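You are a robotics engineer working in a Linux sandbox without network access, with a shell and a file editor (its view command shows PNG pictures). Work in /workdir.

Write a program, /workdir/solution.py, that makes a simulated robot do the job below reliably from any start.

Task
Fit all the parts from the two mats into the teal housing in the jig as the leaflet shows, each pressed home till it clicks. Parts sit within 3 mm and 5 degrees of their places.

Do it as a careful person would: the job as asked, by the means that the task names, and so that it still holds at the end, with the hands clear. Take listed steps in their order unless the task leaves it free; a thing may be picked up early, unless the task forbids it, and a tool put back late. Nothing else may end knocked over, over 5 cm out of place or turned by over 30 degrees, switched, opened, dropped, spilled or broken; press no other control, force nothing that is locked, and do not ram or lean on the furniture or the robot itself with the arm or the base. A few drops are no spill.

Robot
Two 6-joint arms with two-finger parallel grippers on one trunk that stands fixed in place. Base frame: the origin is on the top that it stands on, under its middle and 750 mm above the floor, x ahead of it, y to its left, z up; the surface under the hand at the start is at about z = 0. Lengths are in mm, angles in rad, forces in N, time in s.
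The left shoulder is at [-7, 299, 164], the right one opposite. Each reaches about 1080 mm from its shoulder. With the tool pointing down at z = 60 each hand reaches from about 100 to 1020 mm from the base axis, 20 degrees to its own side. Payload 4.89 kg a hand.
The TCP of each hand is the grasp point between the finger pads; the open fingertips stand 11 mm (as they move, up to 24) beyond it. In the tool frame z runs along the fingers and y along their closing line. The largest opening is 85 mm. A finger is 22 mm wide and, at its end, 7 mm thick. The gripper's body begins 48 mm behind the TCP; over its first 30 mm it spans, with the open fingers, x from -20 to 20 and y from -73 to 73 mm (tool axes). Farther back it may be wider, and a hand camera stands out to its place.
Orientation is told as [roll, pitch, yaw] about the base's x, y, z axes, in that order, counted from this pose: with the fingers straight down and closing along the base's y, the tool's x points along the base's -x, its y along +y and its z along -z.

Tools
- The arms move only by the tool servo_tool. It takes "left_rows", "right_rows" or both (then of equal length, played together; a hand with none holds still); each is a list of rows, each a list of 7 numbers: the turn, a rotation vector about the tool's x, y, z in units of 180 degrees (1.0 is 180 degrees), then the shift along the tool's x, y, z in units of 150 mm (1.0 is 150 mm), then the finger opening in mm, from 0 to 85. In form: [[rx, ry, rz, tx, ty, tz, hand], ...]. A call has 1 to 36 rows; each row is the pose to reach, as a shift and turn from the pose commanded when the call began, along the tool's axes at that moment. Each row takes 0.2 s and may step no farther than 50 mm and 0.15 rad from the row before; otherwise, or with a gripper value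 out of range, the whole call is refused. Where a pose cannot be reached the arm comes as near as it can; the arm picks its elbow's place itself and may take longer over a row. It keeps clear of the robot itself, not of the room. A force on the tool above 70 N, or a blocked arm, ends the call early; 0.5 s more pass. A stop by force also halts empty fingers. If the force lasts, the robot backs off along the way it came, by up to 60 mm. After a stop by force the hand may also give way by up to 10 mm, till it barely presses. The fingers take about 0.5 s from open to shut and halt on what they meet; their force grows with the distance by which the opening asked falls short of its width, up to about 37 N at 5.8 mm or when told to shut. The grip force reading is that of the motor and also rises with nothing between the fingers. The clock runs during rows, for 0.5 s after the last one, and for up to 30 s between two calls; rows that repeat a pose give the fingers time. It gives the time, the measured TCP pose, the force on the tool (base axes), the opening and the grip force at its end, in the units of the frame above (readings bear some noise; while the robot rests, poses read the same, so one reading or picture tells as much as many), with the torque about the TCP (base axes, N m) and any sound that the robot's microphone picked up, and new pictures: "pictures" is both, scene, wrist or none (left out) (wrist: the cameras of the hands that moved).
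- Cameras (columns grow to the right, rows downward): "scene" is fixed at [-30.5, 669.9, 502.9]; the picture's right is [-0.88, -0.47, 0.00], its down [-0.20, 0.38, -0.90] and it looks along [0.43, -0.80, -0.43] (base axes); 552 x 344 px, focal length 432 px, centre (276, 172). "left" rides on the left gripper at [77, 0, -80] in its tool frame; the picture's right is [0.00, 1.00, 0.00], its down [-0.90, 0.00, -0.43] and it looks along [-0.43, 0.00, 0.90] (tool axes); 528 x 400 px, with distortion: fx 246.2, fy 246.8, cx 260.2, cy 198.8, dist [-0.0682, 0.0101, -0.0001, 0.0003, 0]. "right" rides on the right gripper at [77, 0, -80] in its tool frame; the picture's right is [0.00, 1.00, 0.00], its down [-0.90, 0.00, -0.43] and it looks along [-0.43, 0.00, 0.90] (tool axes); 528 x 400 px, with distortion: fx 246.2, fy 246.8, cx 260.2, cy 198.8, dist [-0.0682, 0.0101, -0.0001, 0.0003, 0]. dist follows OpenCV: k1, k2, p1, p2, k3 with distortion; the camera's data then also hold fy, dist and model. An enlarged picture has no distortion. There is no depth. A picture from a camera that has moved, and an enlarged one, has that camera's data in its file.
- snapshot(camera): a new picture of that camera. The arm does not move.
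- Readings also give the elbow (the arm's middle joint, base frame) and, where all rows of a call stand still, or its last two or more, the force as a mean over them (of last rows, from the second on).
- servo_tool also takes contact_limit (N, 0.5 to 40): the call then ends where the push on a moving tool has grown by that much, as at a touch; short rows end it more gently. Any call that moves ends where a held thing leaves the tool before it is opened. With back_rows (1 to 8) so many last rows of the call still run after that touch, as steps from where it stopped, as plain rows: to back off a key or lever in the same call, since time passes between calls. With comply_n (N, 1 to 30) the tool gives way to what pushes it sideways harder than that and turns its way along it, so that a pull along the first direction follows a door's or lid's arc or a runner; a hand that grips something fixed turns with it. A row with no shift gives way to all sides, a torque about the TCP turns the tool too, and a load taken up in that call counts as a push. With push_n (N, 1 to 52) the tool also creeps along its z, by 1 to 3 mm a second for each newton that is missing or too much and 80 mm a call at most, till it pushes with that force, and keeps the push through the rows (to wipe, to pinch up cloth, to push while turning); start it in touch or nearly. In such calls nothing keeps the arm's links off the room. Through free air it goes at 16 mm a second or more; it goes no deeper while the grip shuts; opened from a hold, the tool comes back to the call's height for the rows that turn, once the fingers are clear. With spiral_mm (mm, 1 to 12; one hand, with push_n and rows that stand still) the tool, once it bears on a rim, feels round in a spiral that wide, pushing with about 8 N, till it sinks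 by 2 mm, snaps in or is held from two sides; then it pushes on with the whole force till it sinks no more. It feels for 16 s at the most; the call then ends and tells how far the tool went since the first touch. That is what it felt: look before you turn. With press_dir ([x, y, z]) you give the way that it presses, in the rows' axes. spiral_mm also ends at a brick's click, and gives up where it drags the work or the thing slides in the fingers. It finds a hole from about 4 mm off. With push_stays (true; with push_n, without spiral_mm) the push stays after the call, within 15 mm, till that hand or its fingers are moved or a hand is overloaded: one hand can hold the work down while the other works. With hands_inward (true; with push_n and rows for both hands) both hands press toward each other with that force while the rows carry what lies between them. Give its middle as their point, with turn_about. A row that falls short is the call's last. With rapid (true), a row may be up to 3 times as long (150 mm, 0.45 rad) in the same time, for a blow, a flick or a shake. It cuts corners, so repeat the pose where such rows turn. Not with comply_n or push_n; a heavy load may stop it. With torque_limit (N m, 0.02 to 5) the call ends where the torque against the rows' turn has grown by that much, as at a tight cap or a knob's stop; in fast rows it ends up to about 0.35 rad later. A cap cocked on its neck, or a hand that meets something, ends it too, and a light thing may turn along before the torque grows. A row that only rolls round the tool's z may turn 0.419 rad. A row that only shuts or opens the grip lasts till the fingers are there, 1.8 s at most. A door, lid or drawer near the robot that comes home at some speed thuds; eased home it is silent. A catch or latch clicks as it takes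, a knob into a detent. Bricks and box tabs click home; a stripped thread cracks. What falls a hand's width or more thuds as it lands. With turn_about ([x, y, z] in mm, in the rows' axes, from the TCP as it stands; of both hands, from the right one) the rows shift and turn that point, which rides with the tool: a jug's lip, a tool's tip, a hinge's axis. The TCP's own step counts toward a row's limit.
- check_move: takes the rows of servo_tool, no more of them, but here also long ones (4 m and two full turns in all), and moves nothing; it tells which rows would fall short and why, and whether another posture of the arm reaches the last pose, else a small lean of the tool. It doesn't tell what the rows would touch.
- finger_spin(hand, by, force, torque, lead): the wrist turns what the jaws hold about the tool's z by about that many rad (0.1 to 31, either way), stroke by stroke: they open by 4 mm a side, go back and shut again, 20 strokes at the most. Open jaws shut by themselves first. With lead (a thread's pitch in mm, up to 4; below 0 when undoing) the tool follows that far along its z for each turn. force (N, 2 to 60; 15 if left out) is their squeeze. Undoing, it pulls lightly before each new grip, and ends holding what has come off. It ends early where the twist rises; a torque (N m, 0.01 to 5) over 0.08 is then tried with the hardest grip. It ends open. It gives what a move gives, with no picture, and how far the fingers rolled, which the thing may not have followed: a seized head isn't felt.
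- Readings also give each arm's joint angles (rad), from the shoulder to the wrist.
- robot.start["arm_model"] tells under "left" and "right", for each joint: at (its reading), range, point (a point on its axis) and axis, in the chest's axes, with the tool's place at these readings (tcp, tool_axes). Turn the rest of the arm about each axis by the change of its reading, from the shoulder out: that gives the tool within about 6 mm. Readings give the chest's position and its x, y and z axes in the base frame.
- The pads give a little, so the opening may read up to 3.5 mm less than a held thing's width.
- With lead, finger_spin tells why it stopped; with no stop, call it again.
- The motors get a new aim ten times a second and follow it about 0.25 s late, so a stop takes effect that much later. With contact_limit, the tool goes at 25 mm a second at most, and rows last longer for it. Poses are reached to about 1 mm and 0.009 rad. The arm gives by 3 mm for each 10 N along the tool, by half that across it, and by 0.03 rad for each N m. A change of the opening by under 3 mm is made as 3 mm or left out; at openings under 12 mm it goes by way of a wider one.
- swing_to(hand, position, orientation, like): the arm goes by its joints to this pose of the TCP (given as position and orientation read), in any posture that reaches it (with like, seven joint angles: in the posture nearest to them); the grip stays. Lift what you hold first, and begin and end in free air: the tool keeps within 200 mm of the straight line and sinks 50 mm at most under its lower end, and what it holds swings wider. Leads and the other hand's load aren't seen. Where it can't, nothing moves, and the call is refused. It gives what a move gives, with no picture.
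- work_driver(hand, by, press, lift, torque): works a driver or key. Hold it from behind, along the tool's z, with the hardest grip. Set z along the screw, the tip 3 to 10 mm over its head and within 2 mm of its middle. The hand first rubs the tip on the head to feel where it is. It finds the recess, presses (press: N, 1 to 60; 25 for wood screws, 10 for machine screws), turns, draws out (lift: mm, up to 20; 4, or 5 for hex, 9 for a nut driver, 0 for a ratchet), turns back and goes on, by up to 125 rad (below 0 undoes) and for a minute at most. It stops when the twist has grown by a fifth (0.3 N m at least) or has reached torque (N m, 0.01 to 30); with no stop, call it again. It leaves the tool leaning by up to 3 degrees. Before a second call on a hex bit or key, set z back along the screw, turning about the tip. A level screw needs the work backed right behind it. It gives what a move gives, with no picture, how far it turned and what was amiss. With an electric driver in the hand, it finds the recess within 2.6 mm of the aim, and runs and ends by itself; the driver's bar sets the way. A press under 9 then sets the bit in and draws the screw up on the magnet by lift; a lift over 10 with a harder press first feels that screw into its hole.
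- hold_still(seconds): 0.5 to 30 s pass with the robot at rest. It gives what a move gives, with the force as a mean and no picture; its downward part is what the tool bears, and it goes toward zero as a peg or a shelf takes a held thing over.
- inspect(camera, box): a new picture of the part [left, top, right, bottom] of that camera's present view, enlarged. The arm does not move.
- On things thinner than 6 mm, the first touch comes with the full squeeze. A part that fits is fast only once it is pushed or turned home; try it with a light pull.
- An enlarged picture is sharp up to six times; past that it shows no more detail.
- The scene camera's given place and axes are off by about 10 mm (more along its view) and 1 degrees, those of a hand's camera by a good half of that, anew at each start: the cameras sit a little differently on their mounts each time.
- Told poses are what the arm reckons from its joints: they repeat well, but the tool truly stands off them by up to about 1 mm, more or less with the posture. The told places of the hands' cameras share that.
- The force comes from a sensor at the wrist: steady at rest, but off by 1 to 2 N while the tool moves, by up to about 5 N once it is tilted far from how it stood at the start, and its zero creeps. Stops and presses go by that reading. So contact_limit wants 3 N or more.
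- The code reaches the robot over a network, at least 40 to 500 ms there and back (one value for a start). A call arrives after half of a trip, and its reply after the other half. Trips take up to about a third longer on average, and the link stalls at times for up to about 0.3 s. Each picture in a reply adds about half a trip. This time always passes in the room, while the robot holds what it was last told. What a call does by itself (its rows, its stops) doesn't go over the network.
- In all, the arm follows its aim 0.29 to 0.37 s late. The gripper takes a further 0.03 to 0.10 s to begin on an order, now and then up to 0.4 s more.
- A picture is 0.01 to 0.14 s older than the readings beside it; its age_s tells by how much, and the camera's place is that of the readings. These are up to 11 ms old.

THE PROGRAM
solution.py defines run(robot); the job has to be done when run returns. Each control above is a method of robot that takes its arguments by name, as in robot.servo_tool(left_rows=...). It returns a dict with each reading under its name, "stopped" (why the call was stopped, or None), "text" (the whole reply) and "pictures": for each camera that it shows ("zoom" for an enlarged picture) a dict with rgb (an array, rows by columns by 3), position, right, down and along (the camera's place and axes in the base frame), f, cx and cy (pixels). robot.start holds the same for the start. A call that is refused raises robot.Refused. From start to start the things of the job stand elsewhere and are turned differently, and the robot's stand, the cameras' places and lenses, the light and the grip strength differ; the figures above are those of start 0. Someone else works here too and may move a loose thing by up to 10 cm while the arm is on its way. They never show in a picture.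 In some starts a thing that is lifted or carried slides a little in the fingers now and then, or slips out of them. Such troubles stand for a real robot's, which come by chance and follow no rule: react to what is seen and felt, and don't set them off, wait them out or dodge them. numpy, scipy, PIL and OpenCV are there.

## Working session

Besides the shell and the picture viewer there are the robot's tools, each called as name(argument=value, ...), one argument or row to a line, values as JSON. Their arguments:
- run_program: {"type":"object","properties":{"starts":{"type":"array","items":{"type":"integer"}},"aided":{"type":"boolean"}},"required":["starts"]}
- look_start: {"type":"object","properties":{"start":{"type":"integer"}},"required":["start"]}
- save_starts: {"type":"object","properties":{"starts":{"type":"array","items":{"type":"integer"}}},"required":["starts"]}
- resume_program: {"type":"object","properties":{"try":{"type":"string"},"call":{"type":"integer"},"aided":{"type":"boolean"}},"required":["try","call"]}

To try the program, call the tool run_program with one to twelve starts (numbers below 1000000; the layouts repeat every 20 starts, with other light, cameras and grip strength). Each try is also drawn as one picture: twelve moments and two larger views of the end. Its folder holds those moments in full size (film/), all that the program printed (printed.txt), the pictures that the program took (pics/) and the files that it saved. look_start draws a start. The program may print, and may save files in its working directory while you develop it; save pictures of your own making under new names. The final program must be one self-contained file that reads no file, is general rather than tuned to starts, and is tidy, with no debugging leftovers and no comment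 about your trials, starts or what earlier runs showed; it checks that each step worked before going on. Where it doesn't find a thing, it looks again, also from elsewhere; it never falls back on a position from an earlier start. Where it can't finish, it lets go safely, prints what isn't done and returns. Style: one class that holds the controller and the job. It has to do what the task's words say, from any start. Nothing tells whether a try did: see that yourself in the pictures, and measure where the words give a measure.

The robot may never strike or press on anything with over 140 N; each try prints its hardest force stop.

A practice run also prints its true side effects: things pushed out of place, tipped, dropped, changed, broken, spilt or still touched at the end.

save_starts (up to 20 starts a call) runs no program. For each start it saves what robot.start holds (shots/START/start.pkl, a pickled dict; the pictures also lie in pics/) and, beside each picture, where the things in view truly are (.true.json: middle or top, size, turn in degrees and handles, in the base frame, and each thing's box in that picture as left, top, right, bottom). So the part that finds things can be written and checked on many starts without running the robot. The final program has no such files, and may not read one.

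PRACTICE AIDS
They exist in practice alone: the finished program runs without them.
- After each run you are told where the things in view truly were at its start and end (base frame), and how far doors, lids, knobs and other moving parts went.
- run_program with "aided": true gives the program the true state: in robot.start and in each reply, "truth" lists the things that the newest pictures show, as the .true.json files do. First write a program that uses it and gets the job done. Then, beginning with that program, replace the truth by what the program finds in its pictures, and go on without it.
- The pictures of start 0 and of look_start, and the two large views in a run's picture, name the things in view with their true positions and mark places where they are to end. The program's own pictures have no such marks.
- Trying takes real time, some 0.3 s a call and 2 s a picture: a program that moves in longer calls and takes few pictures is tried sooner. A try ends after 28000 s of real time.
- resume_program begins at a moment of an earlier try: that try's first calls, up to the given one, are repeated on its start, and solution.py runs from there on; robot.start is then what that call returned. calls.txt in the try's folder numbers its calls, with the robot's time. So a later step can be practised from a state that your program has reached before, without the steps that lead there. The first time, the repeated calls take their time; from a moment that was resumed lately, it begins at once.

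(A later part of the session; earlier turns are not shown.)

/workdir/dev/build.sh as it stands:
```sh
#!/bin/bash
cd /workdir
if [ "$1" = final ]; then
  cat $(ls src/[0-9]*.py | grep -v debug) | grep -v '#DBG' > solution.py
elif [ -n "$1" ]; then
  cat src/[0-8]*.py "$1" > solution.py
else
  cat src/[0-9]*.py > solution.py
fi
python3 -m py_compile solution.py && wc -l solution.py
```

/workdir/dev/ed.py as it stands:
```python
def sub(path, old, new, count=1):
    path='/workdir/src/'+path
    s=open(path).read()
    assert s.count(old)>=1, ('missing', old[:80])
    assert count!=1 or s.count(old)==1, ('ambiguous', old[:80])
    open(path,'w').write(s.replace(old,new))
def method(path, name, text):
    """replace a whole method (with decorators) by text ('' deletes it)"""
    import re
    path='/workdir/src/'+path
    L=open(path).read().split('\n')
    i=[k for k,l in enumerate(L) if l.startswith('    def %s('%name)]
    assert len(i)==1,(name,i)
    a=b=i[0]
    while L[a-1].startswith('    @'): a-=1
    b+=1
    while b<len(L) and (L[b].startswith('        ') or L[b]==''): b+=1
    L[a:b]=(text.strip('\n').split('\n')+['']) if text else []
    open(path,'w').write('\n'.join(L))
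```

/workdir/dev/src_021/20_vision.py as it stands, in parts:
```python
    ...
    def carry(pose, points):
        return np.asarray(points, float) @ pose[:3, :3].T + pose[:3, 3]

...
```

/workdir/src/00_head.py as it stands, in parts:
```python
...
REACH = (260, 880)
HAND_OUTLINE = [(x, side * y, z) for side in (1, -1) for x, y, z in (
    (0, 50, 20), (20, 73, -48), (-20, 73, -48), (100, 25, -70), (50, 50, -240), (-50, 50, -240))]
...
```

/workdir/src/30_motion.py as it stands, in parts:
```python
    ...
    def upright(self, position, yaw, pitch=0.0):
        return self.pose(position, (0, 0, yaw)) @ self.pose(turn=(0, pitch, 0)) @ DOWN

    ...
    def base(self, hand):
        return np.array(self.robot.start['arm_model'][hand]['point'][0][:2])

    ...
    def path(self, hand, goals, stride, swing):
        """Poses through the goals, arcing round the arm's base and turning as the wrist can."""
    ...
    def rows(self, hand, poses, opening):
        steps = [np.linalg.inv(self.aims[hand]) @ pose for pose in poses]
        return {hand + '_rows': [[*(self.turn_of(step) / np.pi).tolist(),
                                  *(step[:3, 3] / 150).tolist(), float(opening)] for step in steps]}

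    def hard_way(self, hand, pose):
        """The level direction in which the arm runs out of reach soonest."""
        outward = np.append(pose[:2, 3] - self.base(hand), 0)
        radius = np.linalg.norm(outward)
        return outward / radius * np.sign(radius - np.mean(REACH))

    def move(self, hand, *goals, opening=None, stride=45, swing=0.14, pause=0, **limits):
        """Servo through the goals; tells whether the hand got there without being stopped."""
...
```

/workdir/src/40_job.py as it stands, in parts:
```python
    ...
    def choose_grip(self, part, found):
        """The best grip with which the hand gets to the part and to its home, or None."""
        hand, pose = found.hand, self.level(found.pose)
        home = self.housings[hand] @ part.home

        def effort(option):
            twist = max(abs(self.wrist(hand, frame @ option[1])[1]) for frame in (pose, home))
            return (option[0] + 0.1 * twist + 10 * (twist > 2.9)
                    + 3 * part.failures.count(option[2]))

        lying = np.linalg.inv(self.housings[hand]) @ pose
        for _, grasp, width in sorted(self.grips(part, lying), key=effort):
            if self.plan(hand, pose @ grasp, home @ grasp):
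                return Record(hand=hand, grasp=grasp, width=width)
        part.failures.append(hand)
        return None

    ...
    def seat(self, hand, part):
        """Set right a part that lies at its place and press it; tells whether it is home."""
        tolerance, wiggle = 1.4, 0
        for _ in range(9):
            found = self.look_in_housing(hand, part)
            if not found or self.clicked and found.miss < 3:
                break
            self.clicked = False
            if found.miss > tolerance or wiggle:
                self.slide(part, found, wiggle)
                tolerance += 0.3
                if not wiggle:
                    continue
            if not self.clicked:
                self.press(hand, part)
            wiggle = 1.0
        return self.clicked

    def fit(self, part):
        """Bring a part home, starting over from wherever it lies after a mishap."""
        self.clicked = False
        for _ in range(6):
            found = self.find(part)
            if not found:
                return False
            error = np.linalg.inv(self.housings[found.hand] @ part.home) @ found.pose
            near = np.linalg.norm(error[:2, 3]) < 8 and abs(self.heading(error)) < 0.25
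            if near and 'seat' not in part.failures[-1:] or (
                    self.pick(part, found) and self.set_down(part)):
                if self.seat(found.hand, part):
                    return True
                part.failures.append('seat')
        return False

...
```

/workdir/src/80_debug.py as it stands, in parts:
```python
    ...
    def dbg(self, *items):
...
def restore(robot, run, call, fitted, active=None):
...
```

```bash
cd /workdir && cat > dev/e5.py <<'EOF'


def run(robot):
    self, P = restore(robot, '024_start15', 113, 0)
    hand, part = 'right', P['charging board']
    print(self.aims[hand].round(2), self.parked)
    pose = self.pose((154, 331, 14.3), (0, 0, np.radians(8.8)))
    home = self.housings[hand] @ part.home
    for pitch in (-0.45, -0.6):
        grasp = self.upright((0, 0, -3.8), np.pi / 2, pitch) @ self.pose((6 * np.sign(pitch), 0, -23))
        for name, goals in (('pick', [pose @ grasp]), ('home', [home @ grasp]), ('both', [pose @ grasp, home @ grasp])):
            for margin in (0, 1):
                harder = [self.pose(margin * (10 * self.hard_way(hand, goal) - (0, 0, 12))) @ goal for goal in goals]
                for detour in (0, 120):
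                    route = self.route(hand, harder, detour)
                    outline = np.vstack([self.carry(p, HAND_OUTLINE) for p in route])
                    poses = self.path(hand, route, 400, 1.2)
                    try:
                        t = robot.check_move(**self.rows(hand, poses, 40))['text']
                    except robot.Refused as e:
                        t = 'REFUSED %s' % e
                    print(pitch, name, margin, detour, len(poses), int(max(outline @ (1, 0, -0.4)) - self.jig[0, 3]), t[:230])
EOF
dev/build.sh dev/e5.py
```

```text
1219 solution.py
```

resume_program(
  try="024_start15",
  call=113,
)

```text
start 15: the program ran to its end; ended at 212 s after 24 calls; force stops 0; side effects: none; picture: runs/028_start15/film.png
truly, at the start (base frame, mm): main camera middle [294.0, 672.0, 15.0], turned -104.0 degrees; wide-angle camera middle [308.0, 724.0, 14.0], turned -104.0 degrees; earpiece speaker middle [321.0, 774.0, 14.0], turned -104.0 degrees; selfie camera middle [333.0, 821.0, 14.0], turned -104.0 degrees; headphone socket middle [258.0, 842.0, 14.0], turned -104.0 degrees; mainboard middle [342.0, 360.0, 13.0], turned -81.0 degrees; battery pack middle [211.0, 703.0, 14.0], turned -104.0 degrees; side key module middle [261.0, 315.0, 13.0], turned -81.0 degrees; aerial module middle [269.0, 268.0, 13.0], turned -81.0 degrees; buzzer motor middle [130.0, 772.0, 13.0], turned -104.0 degrees; loudspeaker middle [116.0, 718.0, 14.0], turned -104.0 degrees; card reader middle [352.0, 292.0, 12.0], turned -81.0 degrees; shield can middle [360.0, 239.0, 12.0], turned -81.0 degrees; charging coil middle [242.0, 782.0, 12.0], turned -104.0 degrees; link board middle [244.0, 361.0, 12.0], turned -81.0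 degrees; short cover plate middle [172.0, 251.0, 12.0], turned -81.0 degrees
truly, at the end (base frame, mm): main camera middle [294.0, 672.0, 15.0], turned -104.0 degrees; wide-angle camera middle [308.0, 724.0, 14.0], turned -104.0 degrees; earpiece speaker middle [321.0, 774.0, 14.0], turned -104.0 degrees; selfie camera middle [333.0, 821.0, 14.0], turned -104.0 degrees; headphone socket middle [258.0, 842.0, 14.0], turned -104.0 degrees; mainboard middle [342.0, 360.0, 13.0], turned -81.0 degrees; battery pack middle [211.0, 703.0, 14.0], turned -104.0 degrees; side key module middle [261.0, 315.0, 13.0], turned -81.0 degrees; aerial module middle [269.0, 268.0, 13.0], turned -81.0 degrees; buzzer motor middle [130.0, 772.0, 13.0], turned -104.0 degrees; loudspeaker middle [116.0, 718.0, 14.0], turned -104.0 degrees; charging board middle [154.0, 331.0, 14.0], turned -81.0 degrees; card reader middle [352.0, 292.0, 12.0], turned -81.0 degrees; shield can middle [360.0, 239.0, 12.0], turned -81.0 degrees; charging coil middle [242.0, 782.0, 12.0], turned -104.0 degrees; link board middle [244.0, 361.0, 12.0], turned -81.0 degrees
 (row 2: the arm would meet the robot's body; short by 32.0 mm and 0.873 rad; another posture of the arm reaches the last pose)
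-0.45 both 0 120 10 71 right hand would fall short: row 4, 5, 6 (row 4: the arm would meet the robot's body; short by 15.0 mm and 0.0 rad; another posture of the arm reaches the last pose)
-0.45 both 1 0 6 -8 right hand would fall short: row 2, 3, 4, 5, 6 (row 2: the arm would meet the robot's body; short by 32.0 mm and 0.89 rad; another posture of the arm reaches the last pose)
-0.45 both 1 120 10 73 right hand would fall short: row 4, 5, 6 (row 4: the arm would meet the robot's body; short by 28.0 mm and 0.0 rad; another posture of the arm reaches the last pose)
-0.6 pick 0 0 3 -96 right hand would fall short: row 2, 3 (row 2: the arm would meet the robot's body; short by 31.0 mm and 0.855 rad; another posture of the arm reaches the last pose)
-0.6 pick 0 120 5 -3 right hand would fall short: row 4, 5 (row 4: the arm would meet the robot's body; short by 8.0 mm and 0.0 rad; another posture of the arm reaches the last pose)
-0.6 pick 1 0 3 -90 right hand would fall short: row 2, 3 (row 2: the arm would meet the robot's body; short by 31.0 mm and 0.89 rad; no clear posture reaches the last pose from here; it does with the tool turned by [0.157, 0.175, 0.105] rad about th
-0.6 pick 1 120 5 -3 right hand would fall short: row 4, 5 (row 4: the arm would meet the robot's body; short by 24.0 mm and 0.0 rad; no clear posture reaches the last pose from here; it does with the tool turned by [0.157, 0.175, 0.105] rad about the
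-0.6 home 0 0 3 -12 every row is in reach
-0.6 home 0 120 5 74 every row is in reach
-0.6 home 1 0 3 -5 every row is in reach
-0.6 home 1 120 5 76 every row is in reach
-0.6 both 0 0 6 -12 right hand would fall short: row 2, 3, 4, 5, 6 (row 2: the arm would meet the robot's body; short by 31.0 mm and 0.855 rad; another posture of the arm reaches the last pose)
-0.6 both 0 120 10 74 right hand would fall short: row 4, 5, 6 (row 4: the arm would meet the robot's body; short by 8.0 mm and 0.0 rad; another posture of the arm reaches the last pose)
-0.6 both 1 0 6 -5 right hand would fall short: row 2, 3, 4, 5, 6 (row 2: the arm would meet the robot's body; short by 31.0 mm and 0.89 rad; another posture of the arm reaches the last pose)
-0.6 both 1 120 10 76 right hand would fall short: row 4, 5, 6 (row 4: the arm would meet the robot's body; short by 24.0 mm and 0.0 rad; another posture of the arm reaches the last pose)
```

```bash
cd /workdir && cat runs/028_start15/printed.txt | cut -c1-260
```

```text
[[ -1.    0.   -0.  221.1]
 [  0.    1.    0.  329.7]
 [  0.    0.   -1.   57. ]
 [  0.    0.    0.    1. ]] {'left'}
-0.45 pick 0 0 3 -100 right hand would fall short: row 2, 3 (row 2: the arm would meet the robot's body; short by 32.0 mm and 0.873 rad; no clear posture reaches the last pose from here; it does with the tool turned by [-0.035, 0.227, 0.105] rad about 
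-0.45 pick 0 120 5 -3 right hand would fall short: row 4, 5 (row 4: the arm would meet the robot's body; short by 15.0 mm and 0.0 rad; no clear posture reaches the last pose from here; it does with the tool turned by [-0.035, 0.227, 0.105] rad about th
-0.45 pick 1 0 3 -94 right hand would fall short: row 2, 3 (row 2: the arm would meet the robot's body; short by 32.0 mm and 0.89 rad; no clear posture reaches the last pose from here; it does with the tool turned by [0.419, -0.279, -0.157] rad about 
-0.45 pick 1 120 5 -3 right hand would fall short: row 4, 5 (row 4: the arm would meet the robot's body; short by 28.0 mm and 0.0 rad; no clear posture reaches the last pose from here; it does with the tool turned by [0.419, -0.279, -0.157] rad about t
-0.45 home 0 0 3 -15 every row is in reach
-0.45 home 0 120 5 71 every row is in reach
-0.45 home 1 0 3 -8 every row is in reach
-0.45 home 1 120 5 73 every row is in reach
-0.45 both 0 0 6 -15 right hand would fall short: row 2, 3, 4, 5, 6 (row 2: the arm would meet the robot's body; short by 32.0 mm and 0.873 rad; another posture of the arm reaches the last pose)
-0.45 both 0 120 10 71 right hand would fall short: row 4, 5, 6 (row 4: the arm would meet the robot's body; short by 15.0 mm and 0.0 rad; another posture of the arm reaches the last pose)
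-0.45 both 1 0 6 -8 right hand would fall short: row 2, 3, 4, 5, 6 (row 2: the arm would meet the robot's body; short by 32.0 mm and 0.89 rad; another posture of the arm reaches the last pose)
-0.45 both 1 120 10 73 right hand would fall short: row 4, 5, 6 (row 4: the arm would meet the robot's body; short by 28.0 mm and 0.0 rad; another posture of the arm reaches the last pose)
-0.6 pick 0 0 3 -96 right hand would fall short: row 2, 3 (row 2: the arm would meet the robot's body; short by 31.0 mm and 0.855 rad; another posture of the arm reaches the last pose)
-0.6 pick 0 120 5 -3 right hand would fall short: row 4, 5 (row 4: the arm would meet the robot's body; short by 8.0 mm and 0.0 rad; another posture of the arm reaches the last pose)
-0.6 pick 1 0 3 -90 right hand would fall short: row 2, 3 (row 2: the arm would meet the robot's body; short by 31.0 mm and 0.89 rad; no clear posture reaches the last pose from here; it does with the tool turned by [0.157, 0.175, 0.105] rad about th
-0.6 pick 1 120 5 -3 right hand would fall short: row 4, 5 (row 4: the arm would meet the robot's body; short by 24.0 mm and 0.0 rad; no clear posture reaches the last pose from here; it does with the tool turned by [0.157, 0.175, 0.105] rad about the
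-0.6 home 0 0 3 -12 every row is in reach
-0.6 home 0 120 5 74 every row is in reach
-0.6 home 1 0 3 -5 every row is in reach
-0.6 home 1 120 5 76 every row is in reach
-0.6 both 0 0 6 -12 right hand would fall short: row 2, 3, 4, 5, 6 (row 2: the arm would meet the robot's body; short by 31.0 mm and 0.855 rad; another posture of the arm reaches the last pose)
-0.6 both 0 120 10 74 right hand would fall short: row 4, 5, 6 (row 4: the arm would meet the robot's body; short by 8.0 mm and 0.0 rad; another posture of the arm reaches the last pose)
-0.6 both 1 0 6 -5 right hand would fall short: row 2, 3, 4, 5, 6 (row 2: the arm would meet the robot's body; short by 31.0 mm and 0.89 rad; another posture of the arm reaches the last pose)
-0.6 both 1 120 10 76 right hand would fall short: row 4, 5, 6 (row 4: the arm would meet the robot's body; short by 24.0 mm and 0.0 rad; another posture of the arm reaches the last pose)
```

```bash
cd /workdir && sed -i 's/    print(self.aims\[hand\].round(2), self.parked)/    self.move(hand, opening=36, pause=2)/; s/t\[:230\]/t[:110]/' dev/e5.py && dev/build.sh dev/e5.py
```

```text
1219 solution.py
```

resume_program(
  try="024_start15",
  call=113,
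)

```text
start 15: the program ran to its end; ended at 214 s after 25 calls; force stops 0; side effects: none; picture: runs/029_start15/film.png
truly, at the start (base frame, mm): main camera middle [294.0, 672.0, 15.0], turned -104.0 degrees; wide-angle camera middle [308.0, 724.0, 14.0], turned -104.0 degrees; earpiece speaker middle [321.0, 774.0, 14.0], turned -104.0 degrees; selfie camera middle [333.0, 821.0, 14.0], turned -104.0 degrees; headphone socket middle [258.0, 842.0, 14.0], turned -104.0 degrees; mainboard middle [342.0, 360.0, 13.0], turned -81.0 degrees; battery pack middle [211.0, 703.0, 14.0], turned -104.0 degrees; side key module middle [261.0, 315.0, 13.0], turned -81.0 degrees; aerial module middle [269.0, 268.0, 13.0], turned -81.0 degrees; buzzer motor middle [130.0, 772.0, 13.0], turned -104.0 degrees; loudspeaker middle [116.0, 718.0, 14.0], turned -104.0 degrees; card reader middle [352.0, 292.0, 12.0], turned -81.0 degrees; shield can middle [360.0, 239.0, 12.0], turned -81.0 degrees; charging coil middle [242.0, 782.0, 12.0], turned -104.0 degrees; link board middle [244.0, 361.0, 12.0], turned -81.0 degrees; short cover plate middle [172.0, 251.0, 12.0], turned -81.0 degrees
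truly, at the end (base frame, mm): main camera middle [294.0, 672.0, 15.0], turned -104.0 degrees; wide-angle camera middle [308.0, 724.0, 14.0], turned -104.0 degrees; earpiece speaker middle [321.0, 774.0, 14.0], turned -104.0 degrees; selfie camera middle [333.0, 821.0, 14.0], turned -104.0 degrees; headphone socket middle [258.0, 842.0, 14.0], turned -104.0 degrees; mainboard middle [342.0, 360.0, 13.0], turned -81.0 degrees; battery pack middle [211.0, 703.0, 14.0], turned -104.0 degrees; side key module middle [261.0, 315.0, 13.0], turned -81.0 degrees; aerial module middle [269.0, 268.0, 13.0], turned -81.0 degrees; buzzer motor middle [130.0, 772.0, 13.0], turned -104.0 degrees; loudspeaker middle [116.0, 718.0, 14.0], turned -104.0 degrees; charging board middle [154.0, 331.0, 14.0], turned -81.0 degrees; card reader middle [352.0, 292.0, 12.0], turned -81.0 degrees; shield can middle [360.0, 239.0, 12.0], turned -81.0 degrees; charging coil middle [242.0, 782.0, 12.0], turned -104.0 degrees; link board middle [244.0, 361.0, 12.0], turned -81.0 degrees
-0.45 pick 0 0 3 -100 right hand would fall short: row 2 (row 2: the arm would meet the robot's body; short by 2.0 mm and 0.07 rad; 
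-0.45 pick 0 120 5 -3 every row is in reach
-0.45 pick 1 0 3 -94 right hand would fall short: row 2, 3 (row 2: the arm would meet the robot's body; short by 10.0 mm and 0.279 
-0.45 pick 1 120 5 -3 right hand would fall short: row 4, 5 (row 4: the arm would meet the robot's body; short by 10.0 mm and 0.0 ra
-0.45 home 0 0 3 -15 every row is in reach
-0.45 home 0 120 5 71 every row is in reach
-0.45 home 1 0 3 -8 every row is in reach
-0.45 home 1 120 5 73 every row is in reach
-0.45 both 0 0 6 -15 right hand would fall short: row 2, 4, 5, 6 (row 2: the arm would meet the robot's body; short by 2.0 mm and 0
-0.45 both 0 120 10 71 right hand would fall short: row 6 (row 6: the arm would meet the robot's body; short by 10.0 mm and 0.0 rad; 
-0.45 both 1 0 6 -8 right hand would fall short: row 2, 3, 4, 5, 6 (row 2: the arm would meet the robot's body; short by 10.0 mm a
-0.45 both 1 120 10 73 right hand would fall short: row 4, 5, 6 (row 4: the arm would meet the robot's body; short by 10.0 mm and 0.0
-0.6 pick 0 0 3 -96 every row is in reach
-0.6 pick 0 120 5 -3 every row is in reach
-0.6 pick 1 0 3 -90 right hand would fall short: row 2, 3 (row 2: the arm would meet the robot's body; short by 8.0 mm and 0.209 r
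-0.6 pick 1 120 5 -3 right hand would fall short: row 4, 5 (row 4: the arm would meet the robot's body; short by 8.0 mm and 0.0 rad
-0.6 home 0 0 3 -12 every row is in reach
-0.6 home 0 120 5 74 every row is in reach
-0.6 home 1 0 3 -5 every row is in reach
-0.6 home 1 120 5 76 every row is in reach
-0.6 both 0 0 6 -12 right hand would fall short: row 5, 6 (row 5: the arm would meet the robot's body; short by 206.0 mm and 0.157
-0.6 both 0 120 10 74 every row is in reach
-0.6 both 1 0 6 -5 right hand would fall short: row 2, 3, 4, 5, 6 (row 2: the arm would meet the robot's body; short by 8.0 mm an
-0.6 both 1 120 10 76 right hand would fall short: row 4, 5, 6 (row 4: the arm would meet the robot's body; short by 8.0 mm and 0.0
```

```bash
cd /workdir && cat > /tmp/ed1.py <<'EOF'
exec(open('dev/ed.py').read())
method('30_motion.py', 'hard_way', '''
    def hard_way(self, hand, pose):
        """The level direction in which the arm soon runs out of reach; zero in mid-reach."""
        outward = np.append(pose[:2, 3] - self.base(hand), 0)
        radius = np.linalg.norm(outward)
        return outward / radius * np.sign(radius - np.clip(radius, REACH[0] + 80, REACH[1] - 80))
''')
sub('40_job.py', '''        lying = np.linalg.inv(self.housings[hand]) @ pose
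        for _, grasp''', '''        self.move(hand, opening=part.size[:2].min() + 8, pause=2)
        lying = np.linalg.inv(self.housings[hand]) @ pose
        for _, grasp''')
EOF
python3 /tmp/ed1.py; cat > dev/e5.py <<'EOF'


def run(robot):
    self, parts = restore(robot, '024_start15', 110, 0)
    part = self.parts[0]
    self.dbg('RESULT', self.fit(part))
EOF
dev/build.sh dev/e5.py
```

```text
1204 solution.py
```

resume_program(
  try="024_start15",
  call=110,
)

```text
start 15: the program ran to its end; ended at 413 s after 277 calls; force stops 0; side effects: none; picture: runs/030_start15/film.png
truly, at the start (base frame, mm): main camera middle [294.0, 672.0, 15.0], turned -104.0 degrees; wide-angle camera middle [308.0, 724.0, 14.0], turned -104.0 degrees; earpiece speaker middle [321.0, 774.0, 14.0], turned -104.0 degrees; selfie camera middle [333.0, 821.0, 14.0], turned -104.0 degrees; headphone socket middle [258.0, 842.0, 14.0], turned -104.0 degrees; mainboard middle [342.0, 360.0, 13.0], turned -81.0 degrees; battery pack middle [211.0, 703.0, 14.0], turned -104.0 degrees; side key module middle [261.0, 315.0, 13.0], turned -81.0 degrees; aerial module middle [269.0, 268.0, 13.0], turned -81.0 degrees; buzzer motor middle [130.0, 772.0, 13.0], turned -104.0 degrees; loudspeaker middle [116.0, 718.0, 14.0], turned -104.0 degrees; card reader middle [352.0, 292.0, 12.0], turned -81.0 degrees; shield can middle [360.0, 239.0, 12.0], turned -81.0 degrees; charging coil middle [242.0, 782.0, 12.0], turned -104.0 degrees; link board middle [244.0, 361.0, 12.0], turned -81.0 degrees; short cover plate middle [172.0, 251.0, 12.0], turned -81.0 degrees
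truly, at the end (base frame, mm): main camera middle [294.0, 672.0, 15.0], turned -104.0 degrees; wide-angle camera middle [308.0, 724.0, 14.0], turned -104.0 degrees; earpiece speaker middle [321.0, 774.0, 14.0], turned -104.0 degrees; selfie camera middle [333.0, 821.0, 14.0], turned -104.0 degrees; headphone socket middle [258.0, 842.0, 14.0], turned -104.0 degrees; mainboard middle [342.0, 360.0, 13.0], turned -81.0 degrees; battery pack middle [211.0, 703.0, 14.0], turned -104.0 degrees; side key module middle [261.0, 315.0, 13.0], turned -81.0 degrees; aerial module middle [269.0, 268.0, 13.0], turned -81.0 degrees; buzzer motor middle [130.0, 772.0, 13.0], turned -104.0 degrees; loudspeaker middle [116.0, 718.0, 14.0], turned -104.0 degrees; charging board middle [245.0, 516.0, 14.0], turned -90.0 degrees; charging coil middle [242.0, 782.0, 12.0], turned -104.0 degrees; link board middle [244.0, 361.0, 12.0], turned -81.0 degrees; short cover plate middle [172.0, 251.0, 12.0], turned -81.0 degrees; long cover plate middle [149.0, 847.0, 12.0], turned -104.0 degrees
```

```bash
cd /workdir && cat runs/030_start15/log.txt | cut -c1-200
```

```text
  peaks 0.61(153,330) 0.35(149,835) 0.34(162,331) 0.34(339,363)
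  look #1 c113 0.88 [153.97 331.34  14.06] deg[ 1.  -1.9  8.8]
  again #2 c225 0.81 [154.25 331.25  14.62] deg[-0.2  0.2  8.6]
  support 11.13 -0.14 0.17
  grasp [-0.   -8.32 18.98] deg[ 26.9 -26.9  87. ] 28.00
   settle 3 [-0.09  0.16 -0.04]
  short by -0.09 0.20
  grip 28.10 12.40 [-1.1, -1.0, 0.2]
  inhand #3 c237 0.69 [-0.65 -0.89  0.45] deg[-0.   0.5 -0.2]
  lower 12.64 None
   settle 1 [-0.02 -0.26  0.27]
  release [-0.01 -0.25 12.9 ] deg[ 0.1 -0.2  0.3] [-2.1, -0.9, 0.6]
  peaks 0.70(244,515) 0.40(244,556) 0.38(243,510) 0.38(238,504)
  look #8 c270 0.93 [244.5  516.24  16.29] deg[-0.  -1.   0.1]
  again #9 c347 0.96 [244.36 516.04  16.56] deg[-1.5  0.  -0.2]
  support 12.77 -1.44 1.16
  grasp [ 0.89  0.   19.38] deg[ 0.  17.2  0. ] 39.00
    ! c349 stopped in row 4 (left hand): the force on the tool changed by as much as w {}
  short by 6.33 -0.50
  peaks 0.72(244,516) 0.40(243,556) 0.39(250,516) 0.39(243,511)
  look #14 c359 0.98 [244.49 516.5   16.36] deg[-0.9  0.2 -0.3]
  look #15 c362 0.93 [244.49 516.47  16.28] deg[-0.4 -0.2 -0.1]
  lies [0.12 0.47 0.95] deg[-0.4 -0.3 -0.1] miss 0.52
  poke [-3.53  0.   25.8 ] 0.30 0
   settle 2 [0.33 0.18 0.24]
  press 2.0:0 1.3:1 1.0:6 0.8:9 0.7:13 -0.6:17snap c383
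  look #16 c387 0.93 [244.24 516.13  15.18] deg[-0.  -0.1  0.1]
  lies [-0.13  0.13 -0.15] deg[ 0.  -0.2  0.1] miss 0.21
RESULT True
```

```bash
cd /workdir && cat > /tmp/ed1.py <<'EOF'
exec(open('dev/ed.py').read())
sub('40_job.py', '''            wiggle = 1.0
        return self.clicked
''', '''            wiggle = 1.0
        part.failures += ['seat'] * bool(wiggle)
        return self.clicked
''')
sub('40_job.py', '''                    return True
                part.failures.append('seat')
''', '''                    return True
''')
EOF
python3 /tmp/ed1.py; dev/build.sh
```

```text
1203 solution.py
```

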